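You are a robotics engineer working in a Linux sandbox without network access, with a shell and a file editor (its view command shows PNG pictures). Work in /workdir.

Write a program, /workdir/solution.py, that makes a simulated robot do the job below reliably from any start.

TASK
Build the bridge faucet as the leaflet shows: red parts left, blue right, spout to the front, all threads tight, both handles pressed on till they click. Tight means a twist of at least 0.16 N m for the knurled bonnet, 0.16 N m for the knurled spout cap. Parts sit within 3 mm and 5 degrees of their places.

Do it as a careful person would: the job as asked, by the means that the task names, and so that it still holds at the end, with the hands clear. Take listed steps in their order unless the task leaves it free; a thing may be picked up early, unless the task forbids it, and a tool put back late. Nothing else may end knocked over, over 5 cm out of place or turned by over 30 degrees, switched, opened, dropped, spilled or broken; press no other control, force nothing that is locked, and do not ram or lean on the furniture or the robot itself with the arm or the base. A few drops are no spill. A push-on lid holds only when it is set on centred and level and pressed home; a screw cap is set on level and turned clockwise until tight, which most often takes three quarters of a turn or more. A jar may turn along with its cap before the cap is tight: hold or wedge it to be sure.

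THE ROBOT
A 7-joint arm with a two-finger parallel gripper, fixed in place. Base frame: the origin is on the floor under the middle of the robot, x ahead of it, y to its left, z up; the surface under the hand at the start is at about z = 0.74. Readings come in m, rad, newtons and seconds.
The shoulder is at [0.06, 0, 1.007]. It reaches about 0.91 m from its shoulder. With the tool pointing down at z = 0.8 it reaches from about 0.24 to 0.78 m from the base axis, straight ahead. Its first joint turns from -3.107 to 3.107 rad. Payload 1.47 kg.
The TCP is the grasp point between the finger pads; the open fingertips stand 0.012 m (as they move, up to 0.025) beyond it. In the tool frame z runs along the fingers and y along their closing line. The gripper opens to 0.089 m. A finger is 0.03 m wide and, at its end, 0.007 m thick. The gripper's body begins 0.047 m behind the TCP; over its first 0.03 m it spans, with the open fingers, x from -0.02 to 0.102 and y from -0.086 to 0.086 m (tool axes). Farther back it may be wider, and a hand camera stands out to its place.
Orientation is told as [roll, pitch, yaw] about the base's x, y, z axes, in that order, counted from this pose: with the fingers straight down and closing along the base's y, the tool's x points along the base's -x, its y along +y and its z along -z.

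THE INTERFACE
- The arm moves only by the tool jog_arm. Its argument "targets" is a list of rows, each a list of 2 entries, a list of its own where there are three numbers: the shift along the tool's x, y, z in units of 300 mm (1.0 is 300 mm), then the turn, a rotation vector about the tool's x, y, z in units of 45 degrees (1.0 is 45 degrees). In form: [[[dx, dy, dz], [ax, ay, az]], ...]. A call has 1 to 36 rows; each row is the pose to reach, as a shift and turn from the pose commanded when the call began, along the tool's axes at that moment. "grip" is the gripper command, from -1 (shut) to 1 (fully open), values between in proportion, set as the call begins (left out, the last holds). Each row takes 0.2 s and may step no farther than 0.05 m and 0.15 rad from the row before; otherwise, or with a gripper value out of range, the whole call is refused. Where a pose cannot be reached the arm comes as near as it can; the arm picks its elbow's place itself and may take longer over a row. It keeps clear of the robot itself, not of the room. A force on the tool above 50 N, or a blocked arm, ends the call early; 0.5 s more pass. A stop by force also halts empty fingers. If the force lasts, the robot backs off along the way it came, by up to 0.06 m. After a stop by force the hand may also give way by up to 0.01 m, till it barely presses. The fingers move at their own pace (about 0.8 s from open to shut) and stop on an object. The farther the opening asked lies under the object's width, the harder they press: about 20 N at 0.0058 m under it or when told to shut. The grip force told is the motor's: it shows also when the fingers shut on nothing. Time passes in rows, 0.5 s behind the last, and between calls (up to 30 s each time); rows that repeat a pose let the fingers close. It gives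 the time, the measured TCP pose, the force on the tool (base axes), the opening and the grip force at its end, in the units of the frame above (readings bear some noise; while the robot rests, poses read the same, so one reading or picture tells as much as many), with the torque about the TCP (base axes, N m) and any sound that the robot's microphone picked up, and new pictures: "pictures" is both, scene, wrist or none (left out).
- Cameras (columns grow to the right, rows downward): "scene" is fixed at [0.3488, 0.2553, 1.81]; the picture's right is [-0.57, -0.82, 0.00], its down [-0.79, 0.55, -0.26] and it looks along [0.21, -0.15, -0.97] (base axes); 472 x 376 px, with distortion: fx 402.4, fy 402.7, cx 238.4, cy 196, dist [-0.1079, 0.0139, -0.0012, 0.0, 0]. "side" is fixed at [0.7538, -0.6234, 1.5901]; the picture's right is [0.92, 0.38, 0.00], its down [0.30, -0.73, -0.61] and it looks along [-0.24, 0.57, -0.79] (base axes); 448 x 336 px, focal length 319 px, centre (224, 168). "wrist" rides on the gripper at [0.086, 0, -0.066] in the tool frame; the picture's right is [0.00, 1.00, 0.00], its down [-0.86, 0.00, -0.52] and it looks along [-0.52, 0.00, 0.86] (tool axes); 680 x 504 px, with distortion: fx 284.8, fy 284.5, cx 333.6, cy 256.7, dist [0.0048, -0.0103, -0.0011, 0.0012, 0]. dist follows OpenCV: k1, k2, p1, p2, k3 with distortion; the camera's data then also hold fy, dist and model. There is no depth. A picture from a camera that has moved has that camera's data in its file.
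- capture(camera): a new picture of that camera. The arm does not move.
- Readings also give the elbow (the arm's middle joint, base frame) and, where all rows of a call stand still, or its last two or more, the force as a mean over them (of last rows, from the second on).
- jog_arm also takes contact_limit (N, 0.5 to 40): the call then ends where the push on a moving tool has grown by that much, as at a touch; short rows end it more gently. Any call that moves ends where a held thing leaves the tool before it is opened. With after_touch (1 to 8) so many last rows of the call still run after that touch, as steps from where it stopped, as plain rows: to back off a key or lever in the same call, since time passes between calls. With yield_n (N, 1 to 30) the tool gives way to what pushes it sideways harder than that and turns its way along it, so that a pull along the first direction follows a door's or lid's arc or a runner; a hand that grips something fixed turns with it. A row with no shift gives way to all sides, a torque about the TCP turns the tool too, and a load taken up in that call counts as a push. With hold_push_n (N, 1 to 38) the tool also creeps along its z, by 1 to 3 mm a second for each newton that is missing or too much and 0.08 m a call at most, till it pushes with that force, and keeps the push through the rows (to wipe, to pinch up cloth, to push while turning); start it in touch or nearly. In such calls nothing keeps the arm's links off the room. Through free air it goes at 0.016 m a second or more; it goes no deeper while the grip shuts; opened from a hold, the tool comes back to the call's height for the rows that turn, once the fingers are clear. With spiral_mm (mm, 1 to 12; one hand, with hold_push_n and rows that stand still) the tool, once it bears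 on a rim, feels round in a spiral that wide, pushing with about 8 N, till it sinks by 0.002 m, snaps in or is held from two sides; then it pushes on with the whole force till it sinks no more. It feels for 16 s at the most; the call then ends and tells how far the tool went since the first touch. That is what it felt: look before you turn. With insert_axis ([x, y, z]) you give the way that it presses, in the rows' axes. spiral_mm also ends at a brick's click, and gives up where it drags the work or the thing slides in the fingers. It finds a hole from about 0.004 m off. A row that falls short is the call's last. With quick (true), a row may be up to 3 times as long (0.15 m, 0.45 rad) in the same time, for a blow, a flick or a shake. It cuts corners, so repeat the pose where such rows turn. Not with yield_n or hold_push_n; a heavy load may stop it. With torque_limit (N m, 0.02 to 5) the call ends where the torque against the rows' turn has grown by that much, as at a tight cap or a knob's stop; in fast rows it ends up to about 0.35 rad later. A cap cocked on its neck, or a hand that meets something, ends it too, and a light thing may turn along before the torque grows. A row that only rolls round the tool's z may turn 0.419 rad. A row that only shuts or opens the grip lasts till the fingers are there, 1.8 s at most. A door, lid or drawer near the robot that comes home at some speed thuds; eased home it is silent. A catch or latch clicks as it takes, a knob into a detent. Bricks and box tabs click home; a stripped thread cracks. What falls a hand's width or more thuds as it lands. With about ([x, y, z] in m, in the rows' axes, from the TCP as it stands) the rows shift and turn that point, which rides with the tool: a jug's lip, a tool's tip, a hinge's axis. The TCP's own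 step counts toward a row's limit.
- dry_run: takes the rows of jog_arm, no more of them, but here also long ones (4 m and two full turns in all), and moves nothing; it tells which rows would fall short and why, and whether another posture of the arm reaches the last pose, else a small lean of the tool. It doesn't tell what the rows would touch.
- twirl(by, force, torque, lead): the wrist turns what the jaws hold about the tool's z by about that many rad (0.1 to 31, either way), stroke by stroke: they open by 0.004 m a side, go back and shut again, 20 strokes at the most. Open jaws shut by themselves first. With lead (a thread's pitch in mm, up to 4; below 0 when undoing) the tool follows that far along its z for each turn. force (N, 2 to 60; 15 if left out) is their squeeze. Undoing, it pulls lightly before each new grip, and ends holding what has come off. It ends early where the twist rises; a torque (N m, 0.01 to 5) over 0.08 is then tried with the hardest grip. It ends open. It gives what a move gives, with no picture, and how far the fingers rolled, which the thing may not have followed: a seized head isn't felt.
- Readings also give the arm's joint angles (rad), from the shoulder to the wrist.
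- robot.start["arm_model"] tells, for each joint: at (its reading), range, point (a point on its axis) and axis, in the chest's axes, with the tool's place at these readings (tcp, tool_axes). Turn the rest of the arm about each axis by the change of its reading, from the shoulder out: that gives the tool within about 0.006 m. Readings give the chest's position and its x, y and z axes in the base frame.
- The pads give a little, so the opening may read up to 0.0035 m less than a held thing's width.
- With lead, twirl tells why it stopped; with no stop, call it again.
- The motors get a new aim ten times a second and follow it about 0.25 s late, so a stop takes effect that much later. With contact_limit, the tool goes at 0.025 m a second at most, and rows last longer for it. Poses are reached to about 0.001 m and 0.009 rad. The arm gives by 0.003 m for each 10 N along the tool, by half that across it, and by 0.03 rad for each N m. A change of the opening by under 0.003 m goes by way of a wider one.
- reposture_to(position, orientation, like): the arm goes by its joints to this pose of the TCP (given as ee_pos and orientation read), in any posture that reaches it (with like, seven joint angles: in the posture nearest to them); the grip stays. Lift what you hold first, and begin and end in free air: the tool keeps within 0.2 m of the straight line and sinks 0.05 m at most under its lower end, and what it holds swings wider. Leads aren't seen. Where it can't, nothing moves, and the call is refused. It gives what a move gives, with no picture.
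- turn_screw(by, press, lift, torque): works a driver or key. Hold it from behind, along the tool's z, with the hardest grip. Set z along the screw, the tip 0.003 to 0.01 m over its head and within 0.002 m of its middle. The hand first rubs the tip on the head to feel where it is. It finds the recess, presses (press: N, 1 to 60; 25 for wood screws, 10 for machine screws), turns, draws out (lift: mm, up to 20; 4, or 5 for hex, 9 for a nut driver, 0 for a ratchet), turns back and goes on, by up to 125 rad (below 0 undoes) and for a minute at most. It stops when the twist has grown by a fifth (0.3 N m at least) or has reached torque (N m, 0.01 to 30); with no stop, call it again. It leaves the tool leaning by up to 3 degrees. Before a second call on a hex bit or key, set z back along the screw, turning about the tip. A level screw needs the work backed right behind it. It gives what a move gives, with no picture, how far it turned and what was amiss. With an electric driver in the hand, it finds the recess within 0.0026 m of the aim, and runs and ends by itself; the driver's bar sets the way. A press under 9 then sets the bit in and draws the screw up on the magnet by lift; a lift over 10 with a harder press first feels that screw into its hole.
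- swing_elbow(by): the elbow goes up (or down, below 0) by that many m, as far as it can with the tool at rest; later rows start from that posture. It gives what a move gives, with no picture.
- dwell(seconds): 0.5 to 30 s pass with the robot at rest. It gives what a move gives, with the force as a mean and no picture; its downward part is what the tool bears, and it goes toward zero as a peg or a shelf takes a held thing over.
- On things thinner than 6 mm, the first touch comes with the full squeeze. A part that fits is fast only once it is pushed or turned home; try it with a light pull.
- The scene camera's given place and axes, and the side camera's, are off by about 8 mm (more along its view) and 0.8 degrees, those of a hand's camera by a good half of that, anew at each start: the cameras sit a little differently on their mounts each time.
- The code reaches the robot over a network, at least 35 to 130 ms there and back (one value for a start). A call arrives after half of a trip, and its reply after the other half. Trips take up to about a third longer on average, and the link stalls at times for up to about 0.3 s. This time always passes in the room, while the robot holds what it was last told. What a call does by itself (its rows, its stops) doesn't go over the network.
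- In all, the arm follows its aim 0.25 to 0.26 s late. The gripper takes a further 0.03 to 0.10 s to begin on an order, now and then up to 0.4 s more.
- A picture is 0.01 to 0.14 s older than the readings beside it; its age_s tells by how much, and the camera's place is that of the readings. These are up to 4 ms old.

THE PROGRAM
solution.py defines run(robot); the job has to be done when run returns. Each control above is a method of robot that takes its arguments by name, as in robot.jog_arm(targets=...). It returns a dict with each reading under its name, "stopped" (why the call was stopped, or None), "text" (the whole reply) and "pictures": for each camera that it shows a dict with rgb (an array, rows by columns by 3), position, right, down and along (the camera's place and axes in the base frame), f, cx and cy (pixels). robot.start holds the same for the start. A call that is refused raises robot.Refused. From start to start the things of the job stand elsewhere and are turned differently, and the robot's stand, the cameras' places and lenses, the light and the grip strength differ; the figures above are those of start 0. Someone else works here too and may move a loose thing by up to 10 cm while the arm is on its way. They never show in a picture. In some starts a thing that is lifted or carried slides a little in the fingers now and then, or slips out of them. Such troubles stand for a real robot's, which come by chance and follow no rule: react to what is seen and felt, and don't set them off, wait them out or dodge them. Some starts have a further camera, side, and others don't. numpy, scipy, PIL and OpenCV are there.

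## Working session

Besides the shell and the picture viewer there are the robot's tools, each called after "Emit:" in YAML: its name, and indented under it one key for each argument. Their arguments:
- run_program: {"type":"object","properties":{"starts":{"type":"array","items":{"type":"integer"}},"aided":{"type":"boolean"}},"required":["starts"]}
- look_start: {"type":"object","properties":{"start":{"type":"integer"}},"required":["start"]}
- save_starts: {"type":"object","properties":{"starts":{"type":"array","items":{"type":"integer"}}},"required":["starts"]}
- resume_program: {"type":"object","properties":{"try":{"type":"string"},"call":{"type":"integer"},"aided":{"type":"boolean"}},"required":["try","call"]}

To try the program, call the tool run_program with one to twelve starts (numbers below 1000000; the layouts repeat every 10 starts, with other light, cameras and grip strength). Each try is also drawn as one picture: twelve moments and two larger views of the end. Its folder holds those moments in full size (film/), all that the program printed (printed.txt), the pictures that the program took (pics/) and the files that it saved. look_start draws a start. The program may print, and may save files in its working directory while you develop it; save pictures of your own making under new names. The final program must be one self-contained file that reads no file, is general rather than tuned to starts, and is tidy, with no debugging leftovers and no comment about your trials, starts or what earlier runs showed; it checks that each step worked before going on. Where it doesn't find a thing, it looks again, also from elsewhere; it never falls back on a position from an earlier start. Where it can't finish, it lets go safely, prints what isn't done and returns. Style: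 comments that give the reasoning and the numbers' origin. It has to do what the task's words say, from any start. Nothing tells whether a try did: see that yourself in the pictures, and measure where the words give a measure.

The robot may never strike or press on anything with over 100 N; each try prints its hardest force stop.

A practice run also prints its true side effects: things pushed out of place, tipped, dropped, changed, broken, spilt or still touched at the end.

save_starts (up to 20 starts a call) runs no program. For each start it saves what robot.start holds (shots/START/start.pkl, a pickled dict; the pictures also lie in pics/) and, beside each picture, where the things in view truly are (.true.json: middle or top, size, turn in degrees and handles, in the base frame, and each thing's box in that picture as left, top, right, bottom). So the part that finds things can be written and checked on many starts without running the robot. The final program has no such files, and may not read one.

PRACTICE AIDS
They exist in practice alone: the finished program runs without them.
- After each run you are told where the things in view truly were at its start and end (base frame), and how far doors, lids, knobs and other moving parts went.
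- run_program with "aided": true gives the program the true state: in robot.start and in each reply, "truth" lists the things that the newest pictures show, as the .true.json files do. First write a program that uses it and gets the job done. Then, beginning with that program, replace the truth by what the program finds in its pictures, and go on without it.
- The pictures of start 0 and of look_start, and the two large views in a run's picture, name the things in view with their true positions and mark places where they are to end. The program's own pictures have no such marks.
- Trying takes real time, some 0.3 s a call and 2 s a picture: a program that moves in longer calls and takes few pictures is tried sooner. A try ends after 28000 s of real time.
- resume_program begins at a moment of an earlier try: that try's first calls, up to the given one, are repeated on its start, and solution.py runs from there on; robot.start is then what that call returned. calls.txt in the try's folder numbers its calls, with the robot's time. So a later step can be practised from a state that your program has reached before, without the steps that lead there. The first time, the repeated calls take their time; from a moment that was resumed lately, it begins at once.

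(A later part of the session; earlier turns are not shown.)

View /workdir/tmp/m.png

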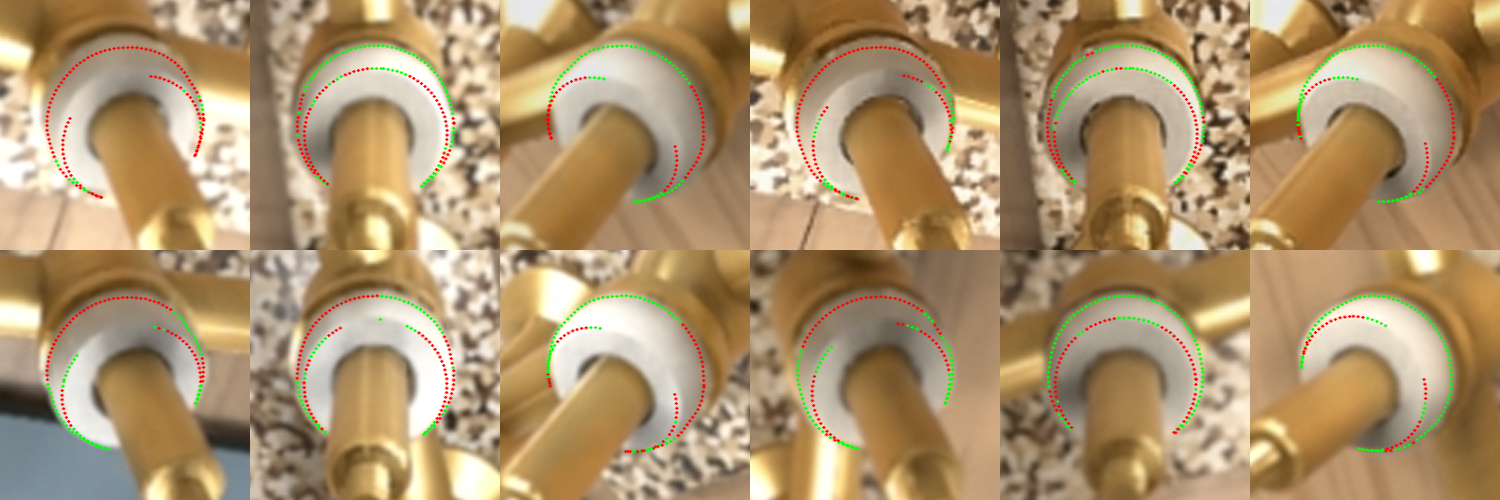

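```bash
cd /workdir && ls && wc -l src/*.py dev/*.py && cat mk.sh build.sh && cat src/1_geometry.py
```

```text
__pycache__
al.sh
build.sh
cl.sh
dev
lg.sh
mk.sh
pics
pk.sh
runs
shots
solution.py
src
start0
tmp
w.sh
   276 src/1_geometry.py
   333 src/2_vision.py
   207 src/3_scene.py
   179 src/4_arm.py
   235 src/5_planner.py
   507 src/6_task.py
    67 dev/base.py
    48 dev/cal0.py
    29 dev/data.py
    10 dev/ed.py
    37 dev/exp.py
   102 dev/hooks.py
    10 dev/m.py
    40 dev/meas.py
    12 dev/mont.py
     9 dev/o.py
    12 dev/plot.py
    14 dev/res.py
    31 dev/rv.py
    48 dev/shapefit.py
    28 dev/shapes.py
  1737 dev/sol.py
  3971 total
#!/bin/bash
# dev build: solution.py = src + hooks (+ optional extra file)
cd /workdir; ./build.sh; cat dev/sol.py dev/hooks.py $1 > solution.py; python3 -m py_compile solution.py
#!/bin/bash
cd /workdir; cat src/*.py > dev/sol.py
"""Builds the bridge faucet in the leaflet's order: cartridges, bonnets, collar, spout, cap, handles.

Everything is found with the wrist camera, whose mounting error is first worked out from
its own pictures. Parts are located by fitting their outlines, on the table, in the hand
and on the faucet. Moves are checked against a height map of the table.

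Poses are 4 x 4 matrices in metres. Shapes are written in mm, as measured in close
pictures; a part's origin is the middle of its underside and its z is its axis.
"""
import itertools
from contextlib import suppress
from dataclasses import dataclass, replace
from functools import cached_property, lru_cache, partial
from types import SimpleNamespace

import cv2
import numpy as np
from scipy.optimize import least_squares
from scipy.spatial.transform import Rotation

MM = 0.001
DEG = np.pi / 180
X, Y, Z = np.eye(3)
WIDE_OPEN = 89 * MM
inv, norm = np.linalg.inv, np.linalg.norm


class Trouble(Exception):
    """A step did not work; the caller looks again and retries."""


class NoWay(Trouble):
    """The arm can't get there."""


# ---------------------------------------------------------------- poses

def shift(by):
    pose = np.eye(4)
    pose[:3, 3] = by
    return pose


def turn(rotvec, about=(0, 0, 0)):
    pose = np.eye(4)
    pose[:3, :3] = cv2.Rodrigues(np.array(rotvec, float))[0]
    pose[:3, 3] = about - pose[:3, :3] @ about
    return pose


def place(pose, points):
    return np.asarray(points) @ pose[:3, :3].T + pose[:3, 3]


def rotvec_of(pose):
    return Rotation.from_matrix(pose[:3, :3]).as_rotvec()


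def tilt_of(pose):
    return np.arccos(np.clip(pose[2, 2], -1, 1))


def heading_of(vector):
    return np.arctan2(vector[1], vector[0])


def spin_of(pose):
    """The turn about z that is left when the tilt is taken out."""
    return np.arctan2(pose[1, 0] - pose[0, 1], pose[0, 0] + pose[1, 1])


def wrap(angle, period=2 * np.pi):
    return (angle + period / 2) % period - period / 2


def unit(vectors):
    return vectors / norm(vectors, axis=-1, keepdims=True)


def steps(start, end, step):
    """Evenly spaced numbers after start, up to end."""
    return np.linspace(start, end, int(abs(end - start) / step) + 2)[1:]


def line(start, end, step, turn_step=0.12):
    """Evenly spaced poses after start, up to end."""
    way = inv(start) @ end
    rotvec = rotvec_of(way)
    count = max(1, int(np.ceil(max(norm(way[:3, 3]) / step, norm(rotvec) / turn_step))))
    return [start @ shift(way[:3, 3] * k / count) @ turn(rotvec * k / count)
            for k in range(1, count + 1)]


# ---------------------------------------------------------------- shapes

def lathe(profile, at=(0, 0, 0), rotvec=(0, 0, 0)):
    """Points on a convex turned piece, from its (radius, height) pairs."""
    angle = np.linspace(0, 2 * np.pi, 32, endpoint=False)
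    points = [np.c_[r * np.cos(angle), r * np.sin(angle), np.full(32, z)] for r, z in profile]
    return place(shift(at) @ turn(rotvec), np.vstack(points)) * MM


def box(xs, ys, zs):
    return np.array(list(itertools.product(xs, ys, zs))) * MM


def tube(path, radius):
    """Convex pieces of a bent tube whose middle line lies in the y-z plane."""
    rings = [lathe([(radius, 0)], point, X * np.arctan2(-way[1], way[2]))
             for point, way in zip(path, np.gradient(path, axis=0))]
    return [np.vstack(pair) for pair in zip(rings, rings[1:])]


@dataclass(eq=False)
class Hold:
    """A place where a part can be pinched."""
    centre: tuple               # mm
    width: float                # m
    depths: tuple               # how far the fingertips may pass the centre, in mm, best first
    turned: tuple = (0, 0, 0)   # rotation vector in degrees that takes the part's y to the closing line
    for_fitting: bool = True    # else it only serves to turn the part over or get it out of a corner
    slack: float = 16 * MM      # how much wider the fingers open to get round it

    def grip(self, slant=0, edge=0, depth=None):
        """The tool's pose in the part's frame: slanted about the closing line, and with the
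        centre so far towards the pads' edge."""
        depth = (depth or self.depths[0]) * MM
        return (shift(np.array(self.centre) * MM) @ turn(np.array(self.turned) * DEG) @ turn(Y * (np.pi + slant))
                @ shift((-edge, 0, depth - fingertip(self.width))))

    @property
    def opening(self):
        return min(self.width + self.slack, WIDE_OPEN)


def spare_hold(height, width, turned=(0, 0, 0)):
    return Hold((0, 0, height), width * MM, (7, 3), turned, for_fitting=False)


@dataclass(eq=False)
class Shape:
    pieces: list                # convex point sets whose union is the thing
    spine: np.ndarray           # points well inside it, in its main colour
    holds: tuple = ()
    mouths: tuple = ()          # rims within the outline: radius, height, and the cosine of the
                                # line of sight with z beyond which they show
    rests: tuple = (0,)         # tilts in degrees in which it can lie, or lean on a board's edge
    lay_downs: tuple = ()       # tilts at which letting go brings it nearer to upright, best first
    period: float = 0           # it looks the same after this turn about z; 0 if it is round

    @cached_property
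    def points(self):
        return np.vstack(self.pieces)

    @cached_property
    def middle(self):
        return self.spine.mean(0)

    @cached_property
    def spins(self):
        return [turn(Z * angle) for angle in np.arange(0, 6.28, self.period or 15 * DEG)]


def spine(*points):
    return np.array(points) * MM


def bend(y, z, radius, start):
    """A quarter circle in the y-z plane, anticlockwise from this angle."""
    return [(0, y + radius * np.cos(a), z + radius * np.sin(a)) for a in np.linspace(start, start + 90, 5) * DEG]


NECK = np.array([(0, -12, 17.7), (0, -26, 17.7), *bend(-41, 38.7, 21, 180)[::-1], (0, -62, 54), (0, -62, 70),
                 *bend(-91, 85.5, 29, 0), *bend(-107, 85.5, 29, 90), (0, -136, 66)])
SLAB = box((-135, 135), (-80.5, 35.5), (0, 22))
BOARD = 14 * MM                 # thickness of the boards that parts are laid out on
END_TO_END = (90, 0, 0)

CARTRIDGE = Shape([lathe([(7.4, 0), (8.4, 1.5), (8.4, 36.3)]), lathe([(4.4, 36.3), (4.4, 72.5), (3, 74)])],
                  spine((0, 0, 20)), rests=(0, 92),
                  holds=(Hold((0, 0, 52), 9.6 * MM, (10, 6, 3)), spare_hold(20, 17), spare_hold(37, 74, END_TO_END)))
BONNET = Shape([lathe([(18.9, 0), (19.4, 1.5), (19.7, 15), (17.9, 24), (15.5, 29), (12.6, 32), (9, 34)])],
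               spine((0, 0, 16)), holds=(Hold((0, 0, 11), 39 * MM, (7, 4)), spare_hold(17, 34, END_TO_END)),
               mouths=((6.2, 33.6, 0.35), (19, 0, -0.35), (14.7, 0.3, -0.35), (5.7, 30, -0.94)),
               rests=(0, 25, 60, 95, 148), lay_downs=(0, 15, 30, 90))
COLLAR = Shape([lathe([(15.6, 0), (17.4, 4), (17.4, 10), (15.6, 14)])],
               spine((0, 0, 7)), holds=(Hold((0, 0, 8), 35 * MM, (5, 3)), spare_hold(7, 14, END_TO_END)),
               mouths=((8.7, 13.3, 0.35), (15.6, 14, 0.35), (8.7, 0.7, -0.35), (15.6, 0, -0.35)),
               rests=(0, 35, 90), lay_downs=(0, 20, 40))
CAP = Shape([lathe([(12, 0), (14.1, 2), (14.8, 13.5), (6.5, 18)]),
             lathe([(6.5, 18), (9.2, 25), (6.4, 31.2), (1.5, 35.5)])],
            spine((0, 0, 13)), mouths=((5, 0, -0.35),),
            holds=(Hold((0, 0, 10), 29.5 * MM, (7, 4)), spare_hold(25, 19.5), spare_hold(18, 36, END_TO_END)),
            rests=(0, 30, 75, 114), lay_downs=(0, 15, 30))
HANDLE = Shape([lathe([(10.6, 0), (13, 29), (12, 30)])]
               + [place(turn(Z * k * np.pi / 2), lathe(profile, (0, 0, 20.3), Y * np.pi / 2)) for k in range(4)
                  for profile in ([(5, 9), (4.5, 19)], [(4.5, 19), (6.7, 23.3), (6.7, 28), (2.8, 30.5)])],
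               spine((0, 0, 18)), rests=(0, 50, 180), lay_downs=(0, 15, 50, 75), period=np.pi / 2,
               holds=(Hold((0, 0, 20.5), 62 * MM, (10, 5)),
                      *(Hold((13, 13, 20.5), 50 * MM, (8, 4), (0, 0, heading), False) for heading in (45, 225))))
# The spout is pinched at its upright neck, over its centre of mass: held by the sleeve it
# would swing round. The first hold puts the camera over the sleeve; the others are for a
# spout that lies on its side.
SPOUT = Shape([lathe([(14, 0), (15, 1.5), (15, 39.8)]), *tube(NECK, 8.2),
               lathe([(10.4, 52.5), (10.4, 66)], (0, -136, 0))],
              spine((0, 0, 10), (0, 0, 30), *NECK[1::2]), rests=(0, 90, -90), period=2 * np.pi,
              mouths=((15, 39.8, 0.35), (8.8, 39.6, 0.35), (8, 1, 0.94)),
              holds=(Hold((0, -65, 76), 18 * MM, (10,), (0, 0, -90)),
                     *(Hold((0, -62, 62), 18 * MM, (7, 4), (0, 0, heading)) for heading in (0, 180))))
# The body's origin is on the table under the riser. The leaflet's view from above has the
# slab's wide side (-y) in front, so left is -x.
BODY = Shape([lathe(profile, (x, 0, 0)) for x in (-100, 100) for profile in (
                 [(27.5, 24), (27.5, 24.6), (11, 34)], [(11, 34), (11, 73)], [(18.3, 73), (18.3, 107.5)],
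                 [(12.3, 107.5), (12.3, 115), (11, 117)])]
             + [lathe([(9, -90), (9, 90)], (0, 0, 82), Y * np.pi / 2), lathe([(12.6, 66), (16.2, 74), (16.2, 100)]),
                lathe([(18.7, 110.5), (18.7, 112)]), lathe([(6.8, 112), (6.8, 166)]), lathe([(3.2, 166), (3.2, 177)])],
             spine(*[(x, 0, 82) for x in range(-100, 101, 25)],
                   *[(x, 0, z) for x in (-100, 100) for z in (30, 55)]), period=2 * np.pi)


@dataclass(eq=False)
class Seat:
    """How a part goes on; heights are those of its underside over the table."""
    top: float                  # it clears what it goes over or into
    entry: float                # the close fit begins
    rest: float                 # it is home, or sits on its thread
    push: float                 # N; a greater push on the way means that it has caught
    thread: float = 0           # how far it sinks in the three turns of its thread


@dataclass(eq=False)
class Part:
    name: str
    shape: Shape
    colour: str
    across: float = 0           # its place along the bridge
    seat: Seat = None
    pose: np.ndarray = None     # where it was last seen or put; None if not known
    fitted: bool = False        # it sits on the faucet

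    @property
    def middle(self):
        return place(self.pose, self.shape.middle)


def fingertip(width):
    """How far the fingertips stand beyond the TCP: the fingers swing on 55 mm links, from
    12 mm when fully open to 25 mm at an opening of 18 mm."""
    return np.sqrt((55 * MM) ** 2 - (width / 2 - 9 * MM) ** 2) - 30 * MM


def finger_boxes(width):
    """Pad, shank, knuckle and outer link of both fingers, in the tool frame."""
    half, tip = width / 2 / MM, fingertip(width) / MM
    finger = [box((-15, 15), (half, half + 7), (tip - 10, tip)),
              box((-15, 15), (half, half + 13), (tip - 40, tip - 10)),
              box((-15, 15), (half, half + 22), (tip - 54, tip - 40)),
              box((-15, 15), (half + 5, half + 36), (tip - 68, tip - 54)),
              box((-7, 7), (half + 5, half + 52), (tip - 100, tip - 68))]
    return finger + [corners * (1, -1, 1) for corners in finger]


PALM = [box((-24, 24), (-54, 54), (-90, -47)), box((-55, 38), (-54, 54), (-175, -90))]
CAMERA_BOXES = [box((70, 110), (-15, 15), (-100, -60)), box((38, 70), (-7, 7), (-125, -92))]


@lru_cache
def hand_points(width):
    """Points on the hand, closer together than the thinnest obstacle is wide."""
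    points = []
    for corners in finger_boxes(width) + PALM + CAMERA_BOXES:
        low, high = corners.min(0), corners.max(0)
        ticks = [np.linspace(a, b, int((b - a) / (8 * MM)) + 2) for a, b in zip(low, high)]
        grid = np.array(list(itertools.product(*ticks)))
        points.append(grid[((grid == low) | (grid == high)).any(1)])
    return np.vstack(points)
```

```bash
cd /workdir && ls src && cat src/2_*.py
```

```text
1_geometry.py
2_vision.py
3_scene.py
4_arm.py
5_planner.py
6_task.py


# ---------------------------------------------------------------- pictures

CLIPPED = 244       # with the grain, a channel brighter than this may have hit its limit


def ramp(value, low, high):
    return np.clip((value - low) / (high - low), 0, 1)


def chroma(rgb):
    """log(R/G) and log(G/B), which hardly change with brightness; the 8 tames dark noise."""
    logs = np.log(rgb.astype(np.float32) + 8)
    return logs[..., :2] - logs[..., 1:]


def wood_of(views):
    """The table's chroma: it fills most of the pictures ahead of the fingers, and is warmer than the rest."""
    pixels = np.vstack([view.rgb[:300:3, ::3].reshape(-1, 3) for view in views])
    colours = chroma(pixels[pixels.max(1) < CLIPPED])
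    warmth = colours.sum(1)
    return np.median(colours[warmth > np.median(warmth)], 0)


def sample(image, pixels):
    return cv2.remap(image, pixels.astype(np.float32), None, cv2.INTER_LINEAR,
                     borderMode=cv2.BORDER_REPLICATE)


@dataclass
class Camera:
    """What is learnt about the wrist camera at this start."""
    error: np.ndarray           # its true pose in the frame of the told one
    wood: np.ndarray            # chroma of the table; other colours are counted from it


class View:
    """A wrist picture, taken at rest."""

    def __init__(self, picture, camera, tool, width):
        self.rgb, self.camera, self.tool, self.width = picture["rgb"], camera, tool, width
        self.told = shift(picture["position"])
        axes = np.column_stack([picture["right"], picture["down"], picture["along"]])
        self.told[:3, :3] = Rotation.from_matrix(axes).as_matrix()
        self.focal = np.array([picture["f"], picture.get("fy", picture["f"])])
        self.centre = np.array([picture["cx"], picture["cy"]]) - 0.5     # as array indices
        self.dist = np.array(picture.get("dist", np.zeros(5)), float)
        self.size = np.array(self.rgb.shape[1::-1])

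    @property
    def eye(self):
        return self.told @ self.camera.error

    def project(self, points):
        eye = self.eye
        local = (points - eye[:3, 3]) @ eye[:3, :3]
        depth = np.maximum(local[..., 2], 0.005)
        x, y = local[..., 0] / depth, local[..., 1] / depth
        k1, k2, p1, p2, k3 = self.dist
        r2 = np.minimum(x * x + y * y, 3)       # the polynomial holds only up to the picture's corners
        gain = 1 + r2 * (k1 + r2 * (k2 + r2 * k3)) + np.clip(2 * p1 * y + 2 * p2 * x, -0.1, 0.1)
        return np.stack([x * gain + p2 * r2, y * gain + p1 * r2], -1) * self.focal + self.centre

    def rays(self, pixels):
        """Unit rays in the camera's frame."""
        flat = cv2.undistortPoints(((pixels - self.centre) / self.focal)[:, None], np.eye(3), self.dist)
        return unit(np.c_[flat[:, 0], np.ones(len(flat))])

    def paint(self, mask, pieces, pose):
        for piece in pieces:
            pixels = self.project(place(pose, piece)).round().astype(np.int32)
            cv2.fillConvexPoly(mask, cv2.convexHull(pixels), 1)

    def unhidden(self, others=(), before=None):
        """1 where neither the hand, nor the picture's border, nor the other parts hide things; of
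        these, if a point is given, only the pieces that lie before it."""
        hidden = np.ones(self.rgb.shape[:2], np.uint8)
        hidden[1:-1, 1:-1] = 0
        self.paint(hidden, PALM[:1] + finger_boxes(self.width), self.tool)
        eye = self.eye[:3, 3]
        far = np.inf if before is None else norm(before - eye)
        for part in others:
            self.paint(hidden, [piece for piece in part.shape.pieces
                                if norm(place(part.pose, piece.mean(0)) - eye) < far], part.pose)
        return 1 - cv2.dilate(hidden, np.ones((7, 7))).astype(np.float32)

    def shows(self, point):
        return sample(self.unhidden(), self.project(point)[None, None])[0, 0] > 0.9

    @cached_property
    def colours(self):
        """How much each pixel looks like each material, from 0 to 1.

        Counted from the wood's chroma, brass lies near (0, 0.37), red (0.8, -0.13), blue
        (-0.47, -0.73), the boards (-0.31, -0.3) and white (-0.17, -0.18). Shade and glare
        move wood along the line b = 1.3 a. The ramps lie midway between these clusters.
        """
        rgb = cv2.GaussianBlur(self.rgb.astype(np.float32), (0, 0), 0.6)
        a, b = np.moveaxis(chroma(rgb) - self.camera.wood, -1, 0)
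        a = a - np.minimum(a, 0) * ramp(rgb[..., 0], CLIPPED, 252)      # overexposed wood would look yellow
        yellow = b - 1.3 * a
        # White has no colour of its own: it has far more blue light than its surroundings.
        around = cv2.medianBlur(np.ascontiguousarray(self.rgb[..., 2]), 71)
        bright = np.log((rgb[..., 2] + 8) / (around.astype(np.float32) + 8))
        return {
            "brass": ramp(yellow, 0.1, 0.26) * ramp(b, -0.2, -0.08),
            "glint": ramp(rgb[..., 1], 215, 240) * ramp(bright, -0.1, 0.1) * ramp(b, -0.4, -0.32),
            "red": ramp(a - np.maximum(b, 0), 0.14, 0.38),
            "blue": ramp(-b, 0.4, 0.55),
            "white": ramp(bright, 0.08, 0.3) * ramp(-b, 0.05, 0.13) * ramp(b, -0.4, -0.32),
            "board": ramp(-a, 0.22, 0.27) * ramp(b, -0.45, -0.38) * ramp(-b, 0.17, 0.23),
            "wood": ramp(a, -0.13, -0.08) * ramp(-abs(yellow), -0.2, -0.12),
            "peg": ramp(a, -0.18, -0.02),
        }

    @cached_property
    def contrast(self):
        """Channels in which edges are sought; colour counts more than light, which shadows share."""
        r, g, b = np.moveaxis(self.rgb.astype(np.float32), -1, 0)
        return np.dstack([(r + g + b) / 3, 2.5 * (r - g), 2.5 * (g - b)])

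    @cached_property
    def features(self):
        grey = cv2.cvtColor(self.rgb, cv2.COLOR_RGB2GRAY)
        sift = cv2.SIFT_create(2500, contrastThreshold=0.01)
        points, descriptors = sift.detectAndCompute(grey, self.unhidden().astype(np.uint8))
        # SIFT doubles the picture first, which puts its points a quarter pixel too far.
        return self.rays(np.array([point.pt for point in points]) - 0.25), descriptors


def calibrate(views):
    """The camera's mounting error, at which the rays to a feature seen in two views meet,
    and those features' places."""
    pairs, rays = [], []
    for i, j in itertools.combinations(range(len(views)), 2):
        (rays_i, marks_i), (rays_j, marks_j) = views[i].features, views[j].features
        for best, second in cv2.BFMatcher().knnMatch(marks_i, marks_j, k=2):
            if best.distance < 0.7 * second.distance:
                pairs.append((i, j))
                rays.append((rays_i[best.queryIdx], rays_j[best.trainIdx]))
    if len(pairs) < 200:
        raise Trouble("too few features to calibrate the camera")
    pairs, rays = np.array(pairs), np.array(rays)
    told = np.array([view.told for view in views])

    def meet(error, chosen):
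        eyes = (told @ shift(error[:3]) @ turn(error[3:]))[pairs[chosen]]
        first, second = np.einsum("nkij,nkj->kni", eyes[..., :3, :3], rays[chosen])
        base, across = eyes[:, 1, :3, 3] - eyes[:, 0, :3, 3], np.cross(first, second)
        sine = norm(across, axis=1) + 1e-9
        depths = [(np.cross(base, ray) * across).sum(1) / sine ** 2 for ray in (second, first)]
        miss = (base * across).sum(1) / sine / np.hypot(*depths) * views[0].focal[0]
        sound = (sine > 0.15) & (np.minimum(*depths) > 0.1) & (np.maximum(*depths) < 1)
        return miss, eyes[:, 0, :3, 3] + first * depths[0][:, None], sound

    error = np.zeros(6)
    for gate in (16, 3, 0.8):       # px; false matches drop out as the estimate sharpens
        miss, _, sound = meet(error, slice(None))
        chosen = sound & (abs(miss) < gate)
        error = least_squares(lambda guess: meet(guess, chosen)[0], error,
                              loss="cauchy", f_scale=gate / 4, x_scale=0.01).x
    return shift(error[:3]) @ turn(error[3:]), meet(error, chosen)[1]


# ---------------------------------------------------------------- fitting outlines

def trace(pixels, points, gap):
    """Evenly spaced points on the convex hull of a projected point set, with outward normals."""
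    order = cv2.convexHull(pixels.astype(np.float32), returnPoints=False)[:, 0]
    order = np.append(order, order[0])
    sides = np.diff(pixels[order], axis=0)
    lengths = norm(sides, axis=1) + 1e-9
    ends = np.cumsum(lengths)
    along = np.arange(0, ends[-1], gap)
    side = np.searchsorted(ends, along)
    share = ((ends[side] - along) / lengths[side])[:, None]
    return (points[order[side]] * share + points[order[side + 1]] * (1 - share),
            sides[side, ::-1] * (1, -1) / lengths[side, None], pixels[order])


def outline(shape, pose, view):
    """Points on the silhouette and on the mouths that face the camera, their normals in the
    picture, and which of them are on the silhouette."""
    points = place(pose, shape.points)
    pixels = view.project(points).clip(-50, view.size + 50)
    corner, span = pixels.min(0) - 3, np.ptp(pixels, axis=0) + 7
    gap = max(1.5, span.max() / 60)
    cuts = np.cumsum([len(piece) for piece in shape.pieces])[:-1]
    traced = [trace(*piece, gap) for piece in zip(np.split(pixels, cuts), np.split(points, cuts))]
    mask = np.zeros((span[::-1] * 3).astype(int), np.uint8)       # thirds of a pixel
    for _, _, hull in traced:
        cv2.fillConvexPoly(mask, ((hull - corner) * 3).round().astype(np.int32), 1)
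    points, normals = (np.vstack([piece[k] for piece in traced]) for k in (0, 1))
    outside = sample(mask, ((view.project(points) + 0.7 * normals - corner) * 3)[None])[0] == 0
    points, normals = points[outside], normals[outside]
    count, last = len(points), None
    for radius, height, cosine in shape.mouths:
        ring = place(pose, lathe([(radius, height)]))
        if unit(view.eye[:3, 3] - ring.mean(0)) @ pose[:3, 2] / cosine > 1:
            more, more_normals, hull = trace(view.project(ring), ring, min(gap, 2.5))
            # The far end of a bore shows only through its near end.
            shown = [abs(cosine) < 0.9 or cv2.pointPolygonTest(last, pixel, True) > 2 for pixel in view.project(more)]
            points, normals = np.vstack([points, more[shown]]), np.vstack([normals, more_normals[shown]])
            last = hull.astype(np.float32)
    return points, normals, np.arange(len(points)) < count


ANY_WAY = (1, 1, 1, 1, 1, 1)        # how freely a fit may shift and turn along x, y, z
UPRIGHT = (1, 1, 1, 0, 0, 1)
RESTING = (1, 1, 0, 0, 0, 1)


class Fitter:
    """Fits a part's outline to a few views."""

    def __init__(self, part, views, others=(), held=False):
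        self.shape, self.views, self.held = part.shape, views, held
        self.loose = not (held or part.fitted or part.shape is BODY)
        colours = [part.colour]
        if part.colour == "brass" or part.shape is CARTRIDGE:       # a cartridge's stem is brass
            colours += ["brass", "glint"]
        self.inside = [np.max([view.colours[colour] for colour in colours], 0) for view in views]
        before = place(part.pose, part.shape.spine[0]) if others and part.fitted else None
        self.unhidden = [view.unhidden(others, before) for view in views]

    def edges(self, pose, reach):
        """For each view that shows the outline, its visible points and the strength of an edge
        at every quarter pixel within reach along their normals."""
        for index, view in enumerate(self.views):
            points, normals, outer = outline(self.shape, pose, view)
            if len(points) < 8:
                continue
            pixels = view.project(points)
            seen = sample(self.unhidden[index], pixels[None])[0] > 0.9
            share = seen.mean()
            if self.shape is CARTRIDGE and not self.held and tilt_of(pose) < 20 * DEG:
                seen &= points[:, 2] > pose[2, 3] + 21 * MM         # its foot is in a holder or a post
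            if self.shape is SPOUT and self.held:
                seen &= norm(points - view.tool[:3, 3], axis=1) > 35 * MM       # it mirrors the black fingers
            if (seen & outer).sum() < 8:
                continue
            steps = np.arange(-reach - 3, reach + 3.1, 0.25)
            across = pixels[seen, None] + normals[seen, None] * steps[:, None]
            profile = sample(view.contrast, across)
            # The change over 1.5 px, against the brightness there ...
            change = norm(profile[:, 15:-9] - profile[:, 9:-15], axis=2) / (profile[..., 0].mean(1)[:, None] + 30)
            # ... and the part's colour in the 3 px inside less that in the 3 px outside.
            colour = sample(self.inside[index], across)
            total = np.cumsum(colour, axis=1)
            drop = (total[:, 11:-13] + total[:, 12:-12] - total[:, :-24] - total[:, 23:-1]) / 11
            yield SimpleNamespace(view=view, share=share, points=points[seen], normals=normals[seen],
                                  outer=outer[seen], steps=steps[12:-12], colour=colour,
                                  strength=np.tanh(change) + 0.6 * drop * outer[seen, None])

    def refine(self, pose, reaches=(10, 8, 5, 4, 3, 2), freedom=ANY_WAY, frame=None, stiffness=0):
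        """Robust Gauss-Newton steps that move the outline onto the edges.

        Freedom is told along and about the axes of frame, by default upright in the part's
        middle; a unit step is 1 mm or 0.04 rad. Stiffness holds the fit to the given pose
        in the ways that the views hardly show.
        """
        scale, total = np.array(freedom) * np.repeat([MM, 0.04], 3), np.zeros(6)
        for reach in reaches:
            *axes, pivot = (shift(place(pose, self.shape.middle)) if frame is None else frame)[:3].T
            axes, rows, misses, weights = np.array(axes), [], [], []
            for edge in self.edges(pose, reach):
                points, project = edge.points, edge.view.project
                moves = np.concatenate([np.broadcast_to(axes[:, None], (3, *points.shape)),
                                        np.cross(axes[:, None], points - pivot)]) * scale[:, None, None]
                rows.append(((project(points + moves) - project(points)) * edge.normals).sum(2).T)
                misses.append(edge.steps[edge.strength.argmax(1)])
                weights.append(ramp(edge.strength.max(1), 0.08, 0.4))
            if not rows:
                break
            rows, misses, weights = np.vstack(rows), np.concatenate(misses), np.concatenate(weights)
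            step = np.zeros(6)
            for spread in (reach, reach / 2, reach / 4, reach / 4, reach / 4):
                weighted = rows.T * weights / (1 + ((misses - rows @ step) / spread) ** 2)
                step = np.linalg.solve(weighted @ rows + (0.2 * reach + stiffness) * np.eye(6),
                                       weighted @ misses - stiffness * total)
            total += step
            pose = shift((step * scale)[:3] @ axes) @ turn((step * scale)[3:] @ axes, pivot) @ pose
        return pose

    def score(self, pose):
        """About the share of the silhouette that lies on an edge; a third does by chance. Mouths
        add to it or take from it, and a loose part must stand out in its own colour."""
        hits, colour, seen = 0, 0, 0
        for edge in self.edges(pose, 4):
            near = edge.strength[:, abs(edge.steps) <= 0.75].max(1)
            hit = ramp(near / (edge.strength.max(1) + 1e-6), 0.6, 0.9) * ramp(near, 0.08, 0.2)
            hits += edge.share * (hit[edge.outer].sum() + 1.5 * (hit[~edge.outer] - 0.4).sum()) / len(hit) \
                * (len(hit) / edge.outer.sum()) ** 0.7
            colour += edge.share * (edge.colour[edge.outer, 8:24].mean() - edge.colour[edge.outer, -20:].mean())
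            seen += edge.share
        if not seen:
            return 0
        stands_out = ramp(colour / seen, -0.05, 0.35) if self.loose else 1
        return hits / max(seen, 0.6 * min(len(self.views), 2)) * stands_out

    def best(self, guesses, freedom=ANY_WAY, doubt=lambda pose: 0):
        """The best score, less the doubt about its pose, that the guesses lead to, and that pose."""
        # The first steps only shift, lest a guess that is merely off lose its orientation.
        shifts = np.multiply(freedom, (1, 1, 1, 0.1, 0.1, 0.3))
        rough = [self.refine(self.refine(pose, (10, 7), shifts), (5, 4), freedom) for pose in guesses]
        rough.sort(key=self.score, reverse=True)
        fine = [self.refine(pose, (5, 3, 3, 2, 2), freedom) for pose in rough[:6]]
        return max(((self.score(pose) - doubt(pose), pose) for pose in fine), key=lambda pair: pair[0])

    def in_hand(self, expected, drops):
        """Where a held part is. It can slide down by about one of the drops (mm), pivot about the
        closing line and spin about its own axis. The camera sees the first two as a shift up
        or down, so the edges that run across tell; of like fits the least change is taken."""
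        view = self.views[0]
        closing = view.tool[:3, 1]
        across = unit(np.cross(closing, expected[:3, 2]))
        pinch = shift(place(view.tool, Z * (fingertip(view.width) - 12 * MM)))
        pinch[:3, :3] = np.c_[across, closing, np.cross(across, closing)]
        # The spout hangs from a thin tube and pivots easily; the others hardly do.
        spout = self.shape is SPOUT
        angles, doubts = ((0, -4, 4, -8, 8, -13, 13), (0.025, 0.01)) if spout else ((0, -6, 6, -13, 13), (0.015, 0.02))

        def match(pose):
            return sum(np.average(edge.strength.max(1), weights=edge.normals[:, 1] ** 2 + 0.1)
                       for edge in self.edges(pose, 0.5))

        fits = []
        for drop, angle in itertools.product(drops, angles):
            guess = shift(-Z * drop * MM) @ pinch @ turn(Y * angle * DEG) @ inv(pinch) @ expected
            pose = self.refine(guess, (6, 4, 2, 2), (0.2, 0.1, 0.7, 0, 0.4, 0.3), pinch, 10)
            fits.append((match(pose) * (1 - np.abs([drop, angle]) @ doubts), pose))
        return max(fits, key=lambda pair: pair[0])[1]
```

```bash
cd /workdir && cat src/3_scene.py src/4_arm.py
```

```text
# ---------------------------------------------------------------- the table

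class Grid:
    """Cells over the table: all that the arm can reach in front of it, and a rim beyond."""

    def __init__(self, cell):
        self.cell, self.corner = cell, np.array([0.1, -0.95])
        self.shape = (round(1.0 / cell), round(1.9 / cell))
        self.xy = np.moveaxis(np.indices(self.shape), 0, -1) * cell + self.corner

    def index(self, points):
        cells = ((points[..., :2] - self.corner) / self.cell).round().astype(int)
        return tuple(np.moveaxis(cells.clip(0, np.array(self.shape) - 1), -1, 0))

    def polygon(self, points):
        """The footprint of a convex point set, for OpenCV's drawing."""
        return cv2.convexHull(np.column_stack(self.index(points)[::-1]).astype(np.int32))

    def disc(self, radius):
        return cv2.getStructuringElement(cv2.MORPH_ELLIPSE, (2 * round(radius / self.cell) + 1,) * 2)

    def votes(self, views, colour, heights, others=()):
        """For each height, the colour's mean over the views that see a cell there. It is high
        only where the views agree; one view alone counts half."""
        total = np.zeros((len(heights), *self.shape, 2), np.float32)
        for view in views:
            unhidden = view.unhidden(others)
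            image = np.dstack([view.colours[colour] * unhidden, unhidden])
            for level, height in zip(total, heights):
                level += sample(image, view.project(np.dstack([self.xy, np.broadcast_to(height, self.shape)])))
        return total[..., 0] / np.maximum(total[..., 1], 2)


COARSE, FINE = Grid(4 * MM), Grid(2 * MM)


def wider_than(mask, width):
    return cv2.morphologyEx(mask.astype(np.uint8), cv2.MORPH_OPEN, FINE.disc(width / 2))


def stand_on(heights, pieces, pose):
    """Raises a height map to the tops of these pieces."""
    layer = np.zeros_like(heights)
    for points in sorted((place(pose, piece) for piece in pieces), key=lambda points: points[:, 2].max()):
        cv2.fillConvexPoly(layer, FINE.polygon(points), points[:, 2].max())
    return np.maximum(heights, layer)


class Scene:
    """Where the faucet body, the parts and the obstacles are."""

    def __init__(self, parts):
        self.parts, self.body = parts, Part("faucet body", BODY, "brass")
        self.table = 0.74                                           # as told; measured later
        self.ground = np.full(FINE.shape, self.table, np.float32)   # table, boards and slab
        self.furniture = self.ground + 0.2                          # with pegs, leaflet and walls

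    def known(self, but=None):
        return [part for part in [self.body, *self.parts] if part.pose is not None and part is not but]

    def heights(self, but=None):
        heights = self.furniture
        for part in self.known(but):
            heights = stand_on(heights, part.shape.pieces, part.pose)
        return heights

    def lay(self, shape, turned, spot):
        """The pose of a shape that is turned so and rests on the ground with its middle over spot."""
        pose = turned @ shift(-shape.middle)
        lowest = place(pose, shape.points)[:, 2].min()
        return shift(np.append(spot[:2], self.ground[FINE.index(spot)] - lowest)) @ pose

    def ways_to_lie(self, shape, spot):
        for tilt in shape.rests:
            if tilt % 180:      # a tipped handle lies on two arms, hence the 45 degrees
                turns = [turn(Z * heading * DEG) @ turn(Y * tilt * DEG) @ turn(Z * 45 * DEG)
                         for heading in range(0, 360, 30 if shape is CARTRIDGE else 45)]
            else:
                turns = [turn(Z * heading * DEG) @ turn(Y * tilt * DEG)
                         for heading in ((0, 30, 60) if shape.period else (0,))]
            yield from (self.lay(shape, turned, spot) for turned in turns)

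    def fit_loose(self, part, views, guesses):
        """The best score and pose of a part that should neither float nor sink into the ground."""
        low, high = cv2.erode(self.ground, FINE.disc(4 * MM)), cv2.dilate(self.ground, FINE.disc(4 * MM))

        def doubt(pose):
            points = place(pose, part.shape.points)
            cells = FINE.index(points)
            off = max((points[:, 2] - high[cells]).min(), (low[cells] - points[:, 2]).max())
            return 0.15 * ramp(off, 1.5 * MM, 5 * MM)

        fitter = Fitter(part, views, self.known(part))
        score, pose = fitter.best(guesses, doubt=doubt)
        if part.shape is COLLAR and pose[2, 2] < 0:         # both its faces are alike
            pose = pose @ turn(X * np.pi, COLLAR.middle)
        if part.shape is not SPOUT:
            # Standing flat is by far the likeliest, and pins down three of the six numbers.
            upright = self.lay(part.shape, turn(Z * heading_of(pose[:, 0])), place(pose, part.shape.middle))
            flat = fitter.best([upright], RESTING)
            if flat[0] > score - 0.08:
                return flat
        return score, pose

    def seat_of(self, part, height):
        return self.body.pose @ shift((part.across, 0, height))

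    def move_body(self, pose):
        for part in self.parts:
            if part.fitted:
                part.pose = pose @ inv(self.body.pose) @ part.pose
        self.body.pose = pose

    def spots(self, part, views):
        """Likely places of a small part, best first: its colour, just over the ground."""
        cells = FINE.index(COARSE.xy)
        level = self.ground[cells] + min(part.shape.middle[2], 14 * MM)
        votes = COARSE.votes(views, part.colour, [level], self.known(part))[0]
        votes = cv2.GaussianBlur(votes ** 2 * (cv2.dilate(self.furniture[cells], COARSE.disc(0.008)) < self.table + 0.05), (0, 0), 2)
        peaks = np.argwhere((votes == cv2.dilate(votes, COARSE.disc(0.02))) & (votes > 0.04))
        peaks = sorted(map(tuple, peaks), key=lambda peak: -votes[peak])[:5]
        return [np.append(COARSE.xy[peak], level[peak]) for peak in peaks]

    def sweeps(self, part, views):
        """Likely poses of a long part: where its spine, lying in any way, meets most colour."""
        levels = np.arange(0.01, 0.14, 0.01)
        volume = COARSE.votes(views, part.colour, self.table + levels, self.known(part)) ** 2
        found = []
        for tilt, heading in itertools.product(part.shape.rests, range(0, 360, 5)):
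            turned = turn(Z * heading * DEG) @ turn(Y * tilt * DEG)
            lowest = min(0, place(turned, part.shape.points)[:, 2].min())
            for support in (0,) if part is self.body else (0, BOARD):
                pose = shift(Z * (support - lowest)) @ turned
                match = sum(np.roll(volume[abs(levels - point[2]).argmin()],
                                    -(point[:2] / COARSE.cell).round().astype(int), (0, 1))
                            for point in place(pose, part.shape.spine))
                cell = np.unravel_index(match.argmax(), match.shape)
                found.append((match.max(), shift(np.append(COARSE.xy[cell], self.table)) @ pose))
        return [pose for _, pose in sorted(found, key=lambda pair: -pair[0])[:4]]

    def candidates(self, part, views):
        """Scores and poses that the part may have, best first, apart from what known parts explain."""
        if len(part.shape.spine) > 1:
            return [self.fit_loose(part, views, self.sweeps(part, views))]
        found = []
        for spot in self.spots(part, views):
            nearest = sorted((view for view in views if view.shows(spot)),
                             key=lambda view: norm(view.eye[:3, 3] - spot))[:3]
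            found.append(self.fit_loose(part, nearest, self.ways_to_lie(part.shape, spot)))
        return sorted(found, key=lambda pair: -pair[0])

    def find_body(self, views):
        """The brass is the same from both sides, so the slab's speckles tell where the front is."""
        def speckle(pose):
            strip = place(pose, np.mgrid[-120:120:2, -76:-44:2, 20:21].reshape(3, -1).T * MM)
            return sum(np.median(abs(np.diff(sample(view.contrast, view.project(strip)[None])[0, :, 0])))
                       for view in views)

        _, pose = Fitter(self.body, views).best(self.sweeps(self.body, views), UPRIGHT)
        return max(pose, pose @ turn(Z * np.pi), key=speckle)

    def map_ground(self, views):
        """The boards are the large blue-grey rectangles. What is wider than a part and no view
        shows as table, board or slab is taken to be tall."""
        ground = np.full(FINE.shape, self.table, np.float32)
        boards = wider_than(FINE.votes(views, "board", [self.table + BOARD], self.known())[0] > 0.45, 0.016)
        for contour in cv2.findContours(boards, cv2.RETR_EXTERNAL, cv2.CHAIN_APPROX_SIMPLE)[0]:
            if cv2.contourArea(contour) * FINE.cell ** 2 > 0.01:
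                corners = cv2.boxPoints(cv2.minAreaRect(contour)).round().astype(np.int32)
                cv2.fillConvexPoly(ground, corners, self.table + BOARD)
        self.furniture = self.ground = stand_on(ground, [SLAB], self.body.pose)
        covered = cv2.dilate(self.heights(), FINE.disc(0.012)) > self.table + MM
        bare = FINE.votes(views, "wood", [self.table], self.known())[0] > 0.25
        own_stand = norm(FINE.xy, axis=2) < 0.42
        _, patches = cv2.connectedComponents(wider_than(bare | covered | own_stand, 0.03))
        tall = wider_than(patches != patches[FINE.index(self.body.pose[:3, 3])], 0.07)
        # The leaflet leans back by 20 degrees; 16 are granted to whatever faces the robot.
        rise = np.zeros_like(ground)
        for row in range(1, len(rise)):
            rise[row] = tall[row] * (rise[row - 1] + FINE.cell / np.tan(16 * DEG))
        self.furniture = self.ground + rise + tall * np.float32(0.05)
        self.furniture[norm(FINE.xy - SHOULDER[:2], axis=2) < 0.11] = SHOULDER[2] + 0.08      # the arm's foot

    def map_pegs(self, views):
        """The boards carry wooden holders and pegs, up to 12 mm or up to 34 mm high."""
        on_board = (abs(self.ground - self.table - BOARD) < MM).astype(np.uint8)
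        low, high = FINE.votes(views, "peg", self.table + BOARD + np.array([0.008, 0.022]), self.known()) > 0.55
        pegs = cv2.erode(on_board, FINE.disc(0.014)) * low * np.where(high, 0.035, 0.013).astype(np.float32)
        self.furniture = np.maximum(self.furniture, self.ground + cv2.dilate(pegs, FINE.disc(0.002)))
        for part in self.known():
            if part.shape is SPOUT and not part.fitted and tilt_of(part.pose) < 10 * DEG:       # it hides its peg
                self.furniture = stand_on(self.furniture, [lathe([(8, 0), (8, 35)])], part.pose)

    def free_spots(self, part):
        """Level places within easy reach and clear of other things, best first."""
        heights = self.heights(part)
        steps = cv2.morphologyEx(heights, cv2.MORPH_GRADIENT, FINE.disc(FINE.cell)) > MM
        level, clear = (cv2.distanceTransform(mask.astype(np.uint8), cv2.DIST_L2, 3) * FINE.cell
                        for mask in (~steps, heights < self.table + 0.06))
        merit = np.minimum(level, 0.1) + 0.5 * np.minimum(clear, 0.25) - 0.5 * abs(norm(FINE.xy, axis=2) - 0.5)
        merit[(FINE.xy[..., 0] < 0.4) | (abs(FINE.xy[..., 1]) > 0.4)] = -1      # well inside the table
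        for _ in range(3):
            spot = FINE.xy[np.unravel_index(merit.argmax(), FINE.shape)]
            merit[norm(FINE.xy - spot, axis=2) < 0.12] = -1
            yield spot


# ---------------------------------------------------------------- the arm

SHOULDER = np.array([0.06, 0, 1.007])
TOOL_AT_ZERO = np.diag([-1.0, 1, -1])       # the tool's axes at orientation (0, 0, 0)


def outward(point):
    return unit((point[:3] - SHOULDER) * (1, 1, 0))


def lean_out(pose, angle):
    """Swings the fingers away from the robot about the TCP, which lengthens the reach."""
    return turn(np.cross(outward(pose[:3, 3]), Z) * angle, pose[:3, 3]) @ pose


def pointing_down(point, lean=0, roll=0):
    """At roll 0 the camera is on the far side and the last joint in mid-range."""
    return lean_out(shift(point) @ turn(Z * (heading_of(outward(point)) + roll)) @ turn(X * np.pi), lean)


class Chain:
    """The arm's kinematics, from the model that the robot tells."""

    def __init__(self, start):
        model = start["arm_model"]
        chest, tool = shift(start["chest position"]), shift(model["tcp"])
        chest[:3, :3], tool[:3, :3] = np.transpose(start["chest axes"]), np.transpose(model["tool_axes"])
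        self.at, self.tool = np.array(model["at"]), chest @ tool
        self.points, self.axes = place(chest, model["point"]), unit(model["axis"] @ chest[:3, :3].T)
        self.low, self.high = (np.array(model["range"]) + (0.1, -0.1)).T

    def forward(self, joints):
        """The tool's pose, and a point and the axis of each joint."""
        pose, points, axes = np.eye(4), [], []
        for point, axis, angle in zip(self.points, self.axes, joints - self.at):
            points.append(place(pose, point))
            axes.append(pose[:3, :3] @ axis)
            pose = pose @ turn(axis * angle, point)
        return pose @ self.tool, np.array(points), np.array(axes)

    def follow(self, pose, joints):
        """The joints at which the arm arrives at pose from these, by least motion as in a jog;
        None if it doesn't, or only with the elbow all but straight."""
        for _ in range(40):
            tool, points, axes = self.forward(joints)
            miss = np.append(pose[:3, 3] - tool[:3, 3], 0.3 * rotvec_of(pose @ inv(tool)))
            if norm(miss) < 0.3 * MM:
                bend = np.cross(unit(points[3] - points[1]), unit(points[5] - points[3])) @ axes[3]
                return joints if abs(bend) > 0.25 else None
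            rates = np.vstack([np.cross(axes, tool[:3, 3] - points).T, 0.3 * axes.T])
            step = np.zeros(7)
            for _ in range(2):      # the second time without joints that press on their stops
                rates[:, (joints + step < self.low) & (step < 0) | (joints + step > self.high) & (step > 0)] = 0
                step = rates.T @ np.linalg.solve(rates @ rates.T + 1e-4 * np.eye(6), miss)
                step *= min(1, 0.3 / (abs(step).max() + 1e-9))
            joints = np.clip(joints + step, self.low, self.high)
        return None

    def solve(self, pose):
        """A posture with the elbow up, from a start with the arm in the target's plane."""
        wrist = place(pose, -0.25 * Z)
        if norm(wrist - SHOULDER) > 0.72:       # upper arm, forearm and the wrist's offset
            return None
        joints = np.array([heading_of(outward(wrist)), 0, 0, 1.8, 0, 1.3, 0])
        joints[6] = spin_of(inv(self.forward(joints)[0]) @ pose)
        return self.follow(pose, np.clip(joints, self.low, self.high))


class Arm:
    """The robot's controls in terms of poses. Moves return why they stopped, or None."""

    def __init__(self, robot):
        self.robot, self.reading, self.chain = robot, robot.start, Chain(robot.start)
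        self.offset = np.zeros(3)       # of the position readings against the camera's
        self.camera = Camera(np.eye(4), np.zeros(2))
        self.mount = None               # the camera's pose in the tool frame
        self.heard = ""

    @property
    def pose(self):
        pose = shift(self.reading["ee_pos"] + self.offset)
        pose[:3, :3] = Rotation.from_euler("xyz", self.reading["orientation"]).as_matrix() @ TOOL_AT_ZERO
        return pose

    @property
    def joints(self):
        return np.array(self.reading["joint angles"])

    @property
    def width(self):
        return self.reading["width"]

    def call(self, control, **arguments):
        try:
            self.reading = getattr(self.robot, control)(**arguments)
        except self.robot.Refused as refusal:
            raise NoWay(f"{control} was refused: {refusal}") from refusal
        self.heard += f" {self.reading.get('heard', '')}"
        return self.reading["stopped"]

    def jog(self, poses, **options):
        """Rows count from the measured pose, so each call also makes up for the last one's miss."""
        poses = [self.pose, *poses]
        for first in range(0, len(poses) - 1, 36):
            ways = inv(poses[first]) @ poses[first + 1:first + 37]
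            rows = [[(way[:3, 3] / 0.3).tolist(), (rotvec_of(way) / (45 * DEG)).tolist()] for way in ways.round(9)]
            stopped = self.call("jog_arm", targets=rows, **options)
            if stopped:
                return stopped
        return None

    def feel(self, path, limit=8, step=5 * MM):
        """Goes along the path slowly enough to stop at a touch."""
        corners = [self.pose, *path]
        return self.jog([pose for pair in zip(corners, corners[1:]) for pose in line(*pair, step, 0.05)],
                        contact_limit=limit)

    def repose(self, joints):
        """Short legs, as only in those the joints are sure to go straight."""
        legs = int(abs(joints - self.joints)[:6].max() / 0.7) + 1
        for posture in np.linspace(self.joints, joints, legs + 1)[1:]:
            pose = self.chain.forward(posture)[0]
            orientation = Rotation.from_matrix(pose[:3, :3] @ TOOL_AT_ZERO).as_euler("xyz")
            if stopped := self.call("reposture_to", position=(pose[:3, 3] - self.offset).tolist(),
                                    orientation=orientation.tolist(), like=posture.tolist()):
                return stopped
        return None

    def carry(self, joints):
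        """The same way as repose, but at 0.1 m/s, so that a part that slips out isn't thrown."""
        poses, posture = [self.pose], self.joints
        for step in np.linspace(posture, joints, int(abs(joints - posture).max() / 0.01) + 2):
            pose = self.chain.forward(step)[0]
            if len(line(poses[-1], pose, 0.018, 0.1)) > 1 and posture is not None:
                poses.append(pose)
                posture = self.chain.follow(pose, posture)
        if posture is None or abs(posture - joints).max() > 0.5:
            return self.repose(joints)
        return self.jog(poses[1:] + [pose])

    def nudge(self, by):
        return self.jog(line(self.pose, shift(by) @ self.pose, 5 * MM))

    def steer(self, point, target, tolerance):
        """Brings a point that rides with the tool over the target. The arm moves in steps of
        about 1 mm, so it takes some nudges till one ends close enough."""
        for _ in range(14):
            miss = target - place(self.pose, point)
            if norm(miss[:2]) < tolerance and abs(miss[2]) < 1.2 * MM:
                return
            self.nudge(0.7 * miss)
            tolerance *= 1.05

    def weigh(self, seconds=1):
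        """The force on the tool; a second's mean is good to 0.1 N."""
        self.call("dwell", seconds=seconds)
        return np.array(self.reading["mean force"])

    def open_to(self, width):
        self.jog([self.pose], grip=min(1, 2 * width / WIDE_OPEN - 1))

    def look(self):
        """A still row first, as a picture may be older than its readings."""
        self.jog([self.pose], pictures="wrist")
        return View(self.reading["pictures"]["wrist"], self.camera, self.pose, self.width)

    def calibrate(self, views):
        """Learns the camera's error and the readings' offset; gives the features' places."""
        self.camera.error, points = calibrate(views)
        turns = np.vstack([np.c_[view.tool[:3, :3], np.eye(3)] for view in views])
        levers = np.concatenate([view.told[:3, 3] - view.tool[:3, 3] for view in views])
        change = np.linalg.lstsq(turns, levers, rcond=None)[0][3:]
        self.offset += change
        for view in views:
            view.tool = shift(change) @ view.tool
        self.mount = inv(views[0].tool) @ views[0].eye
        return points
```

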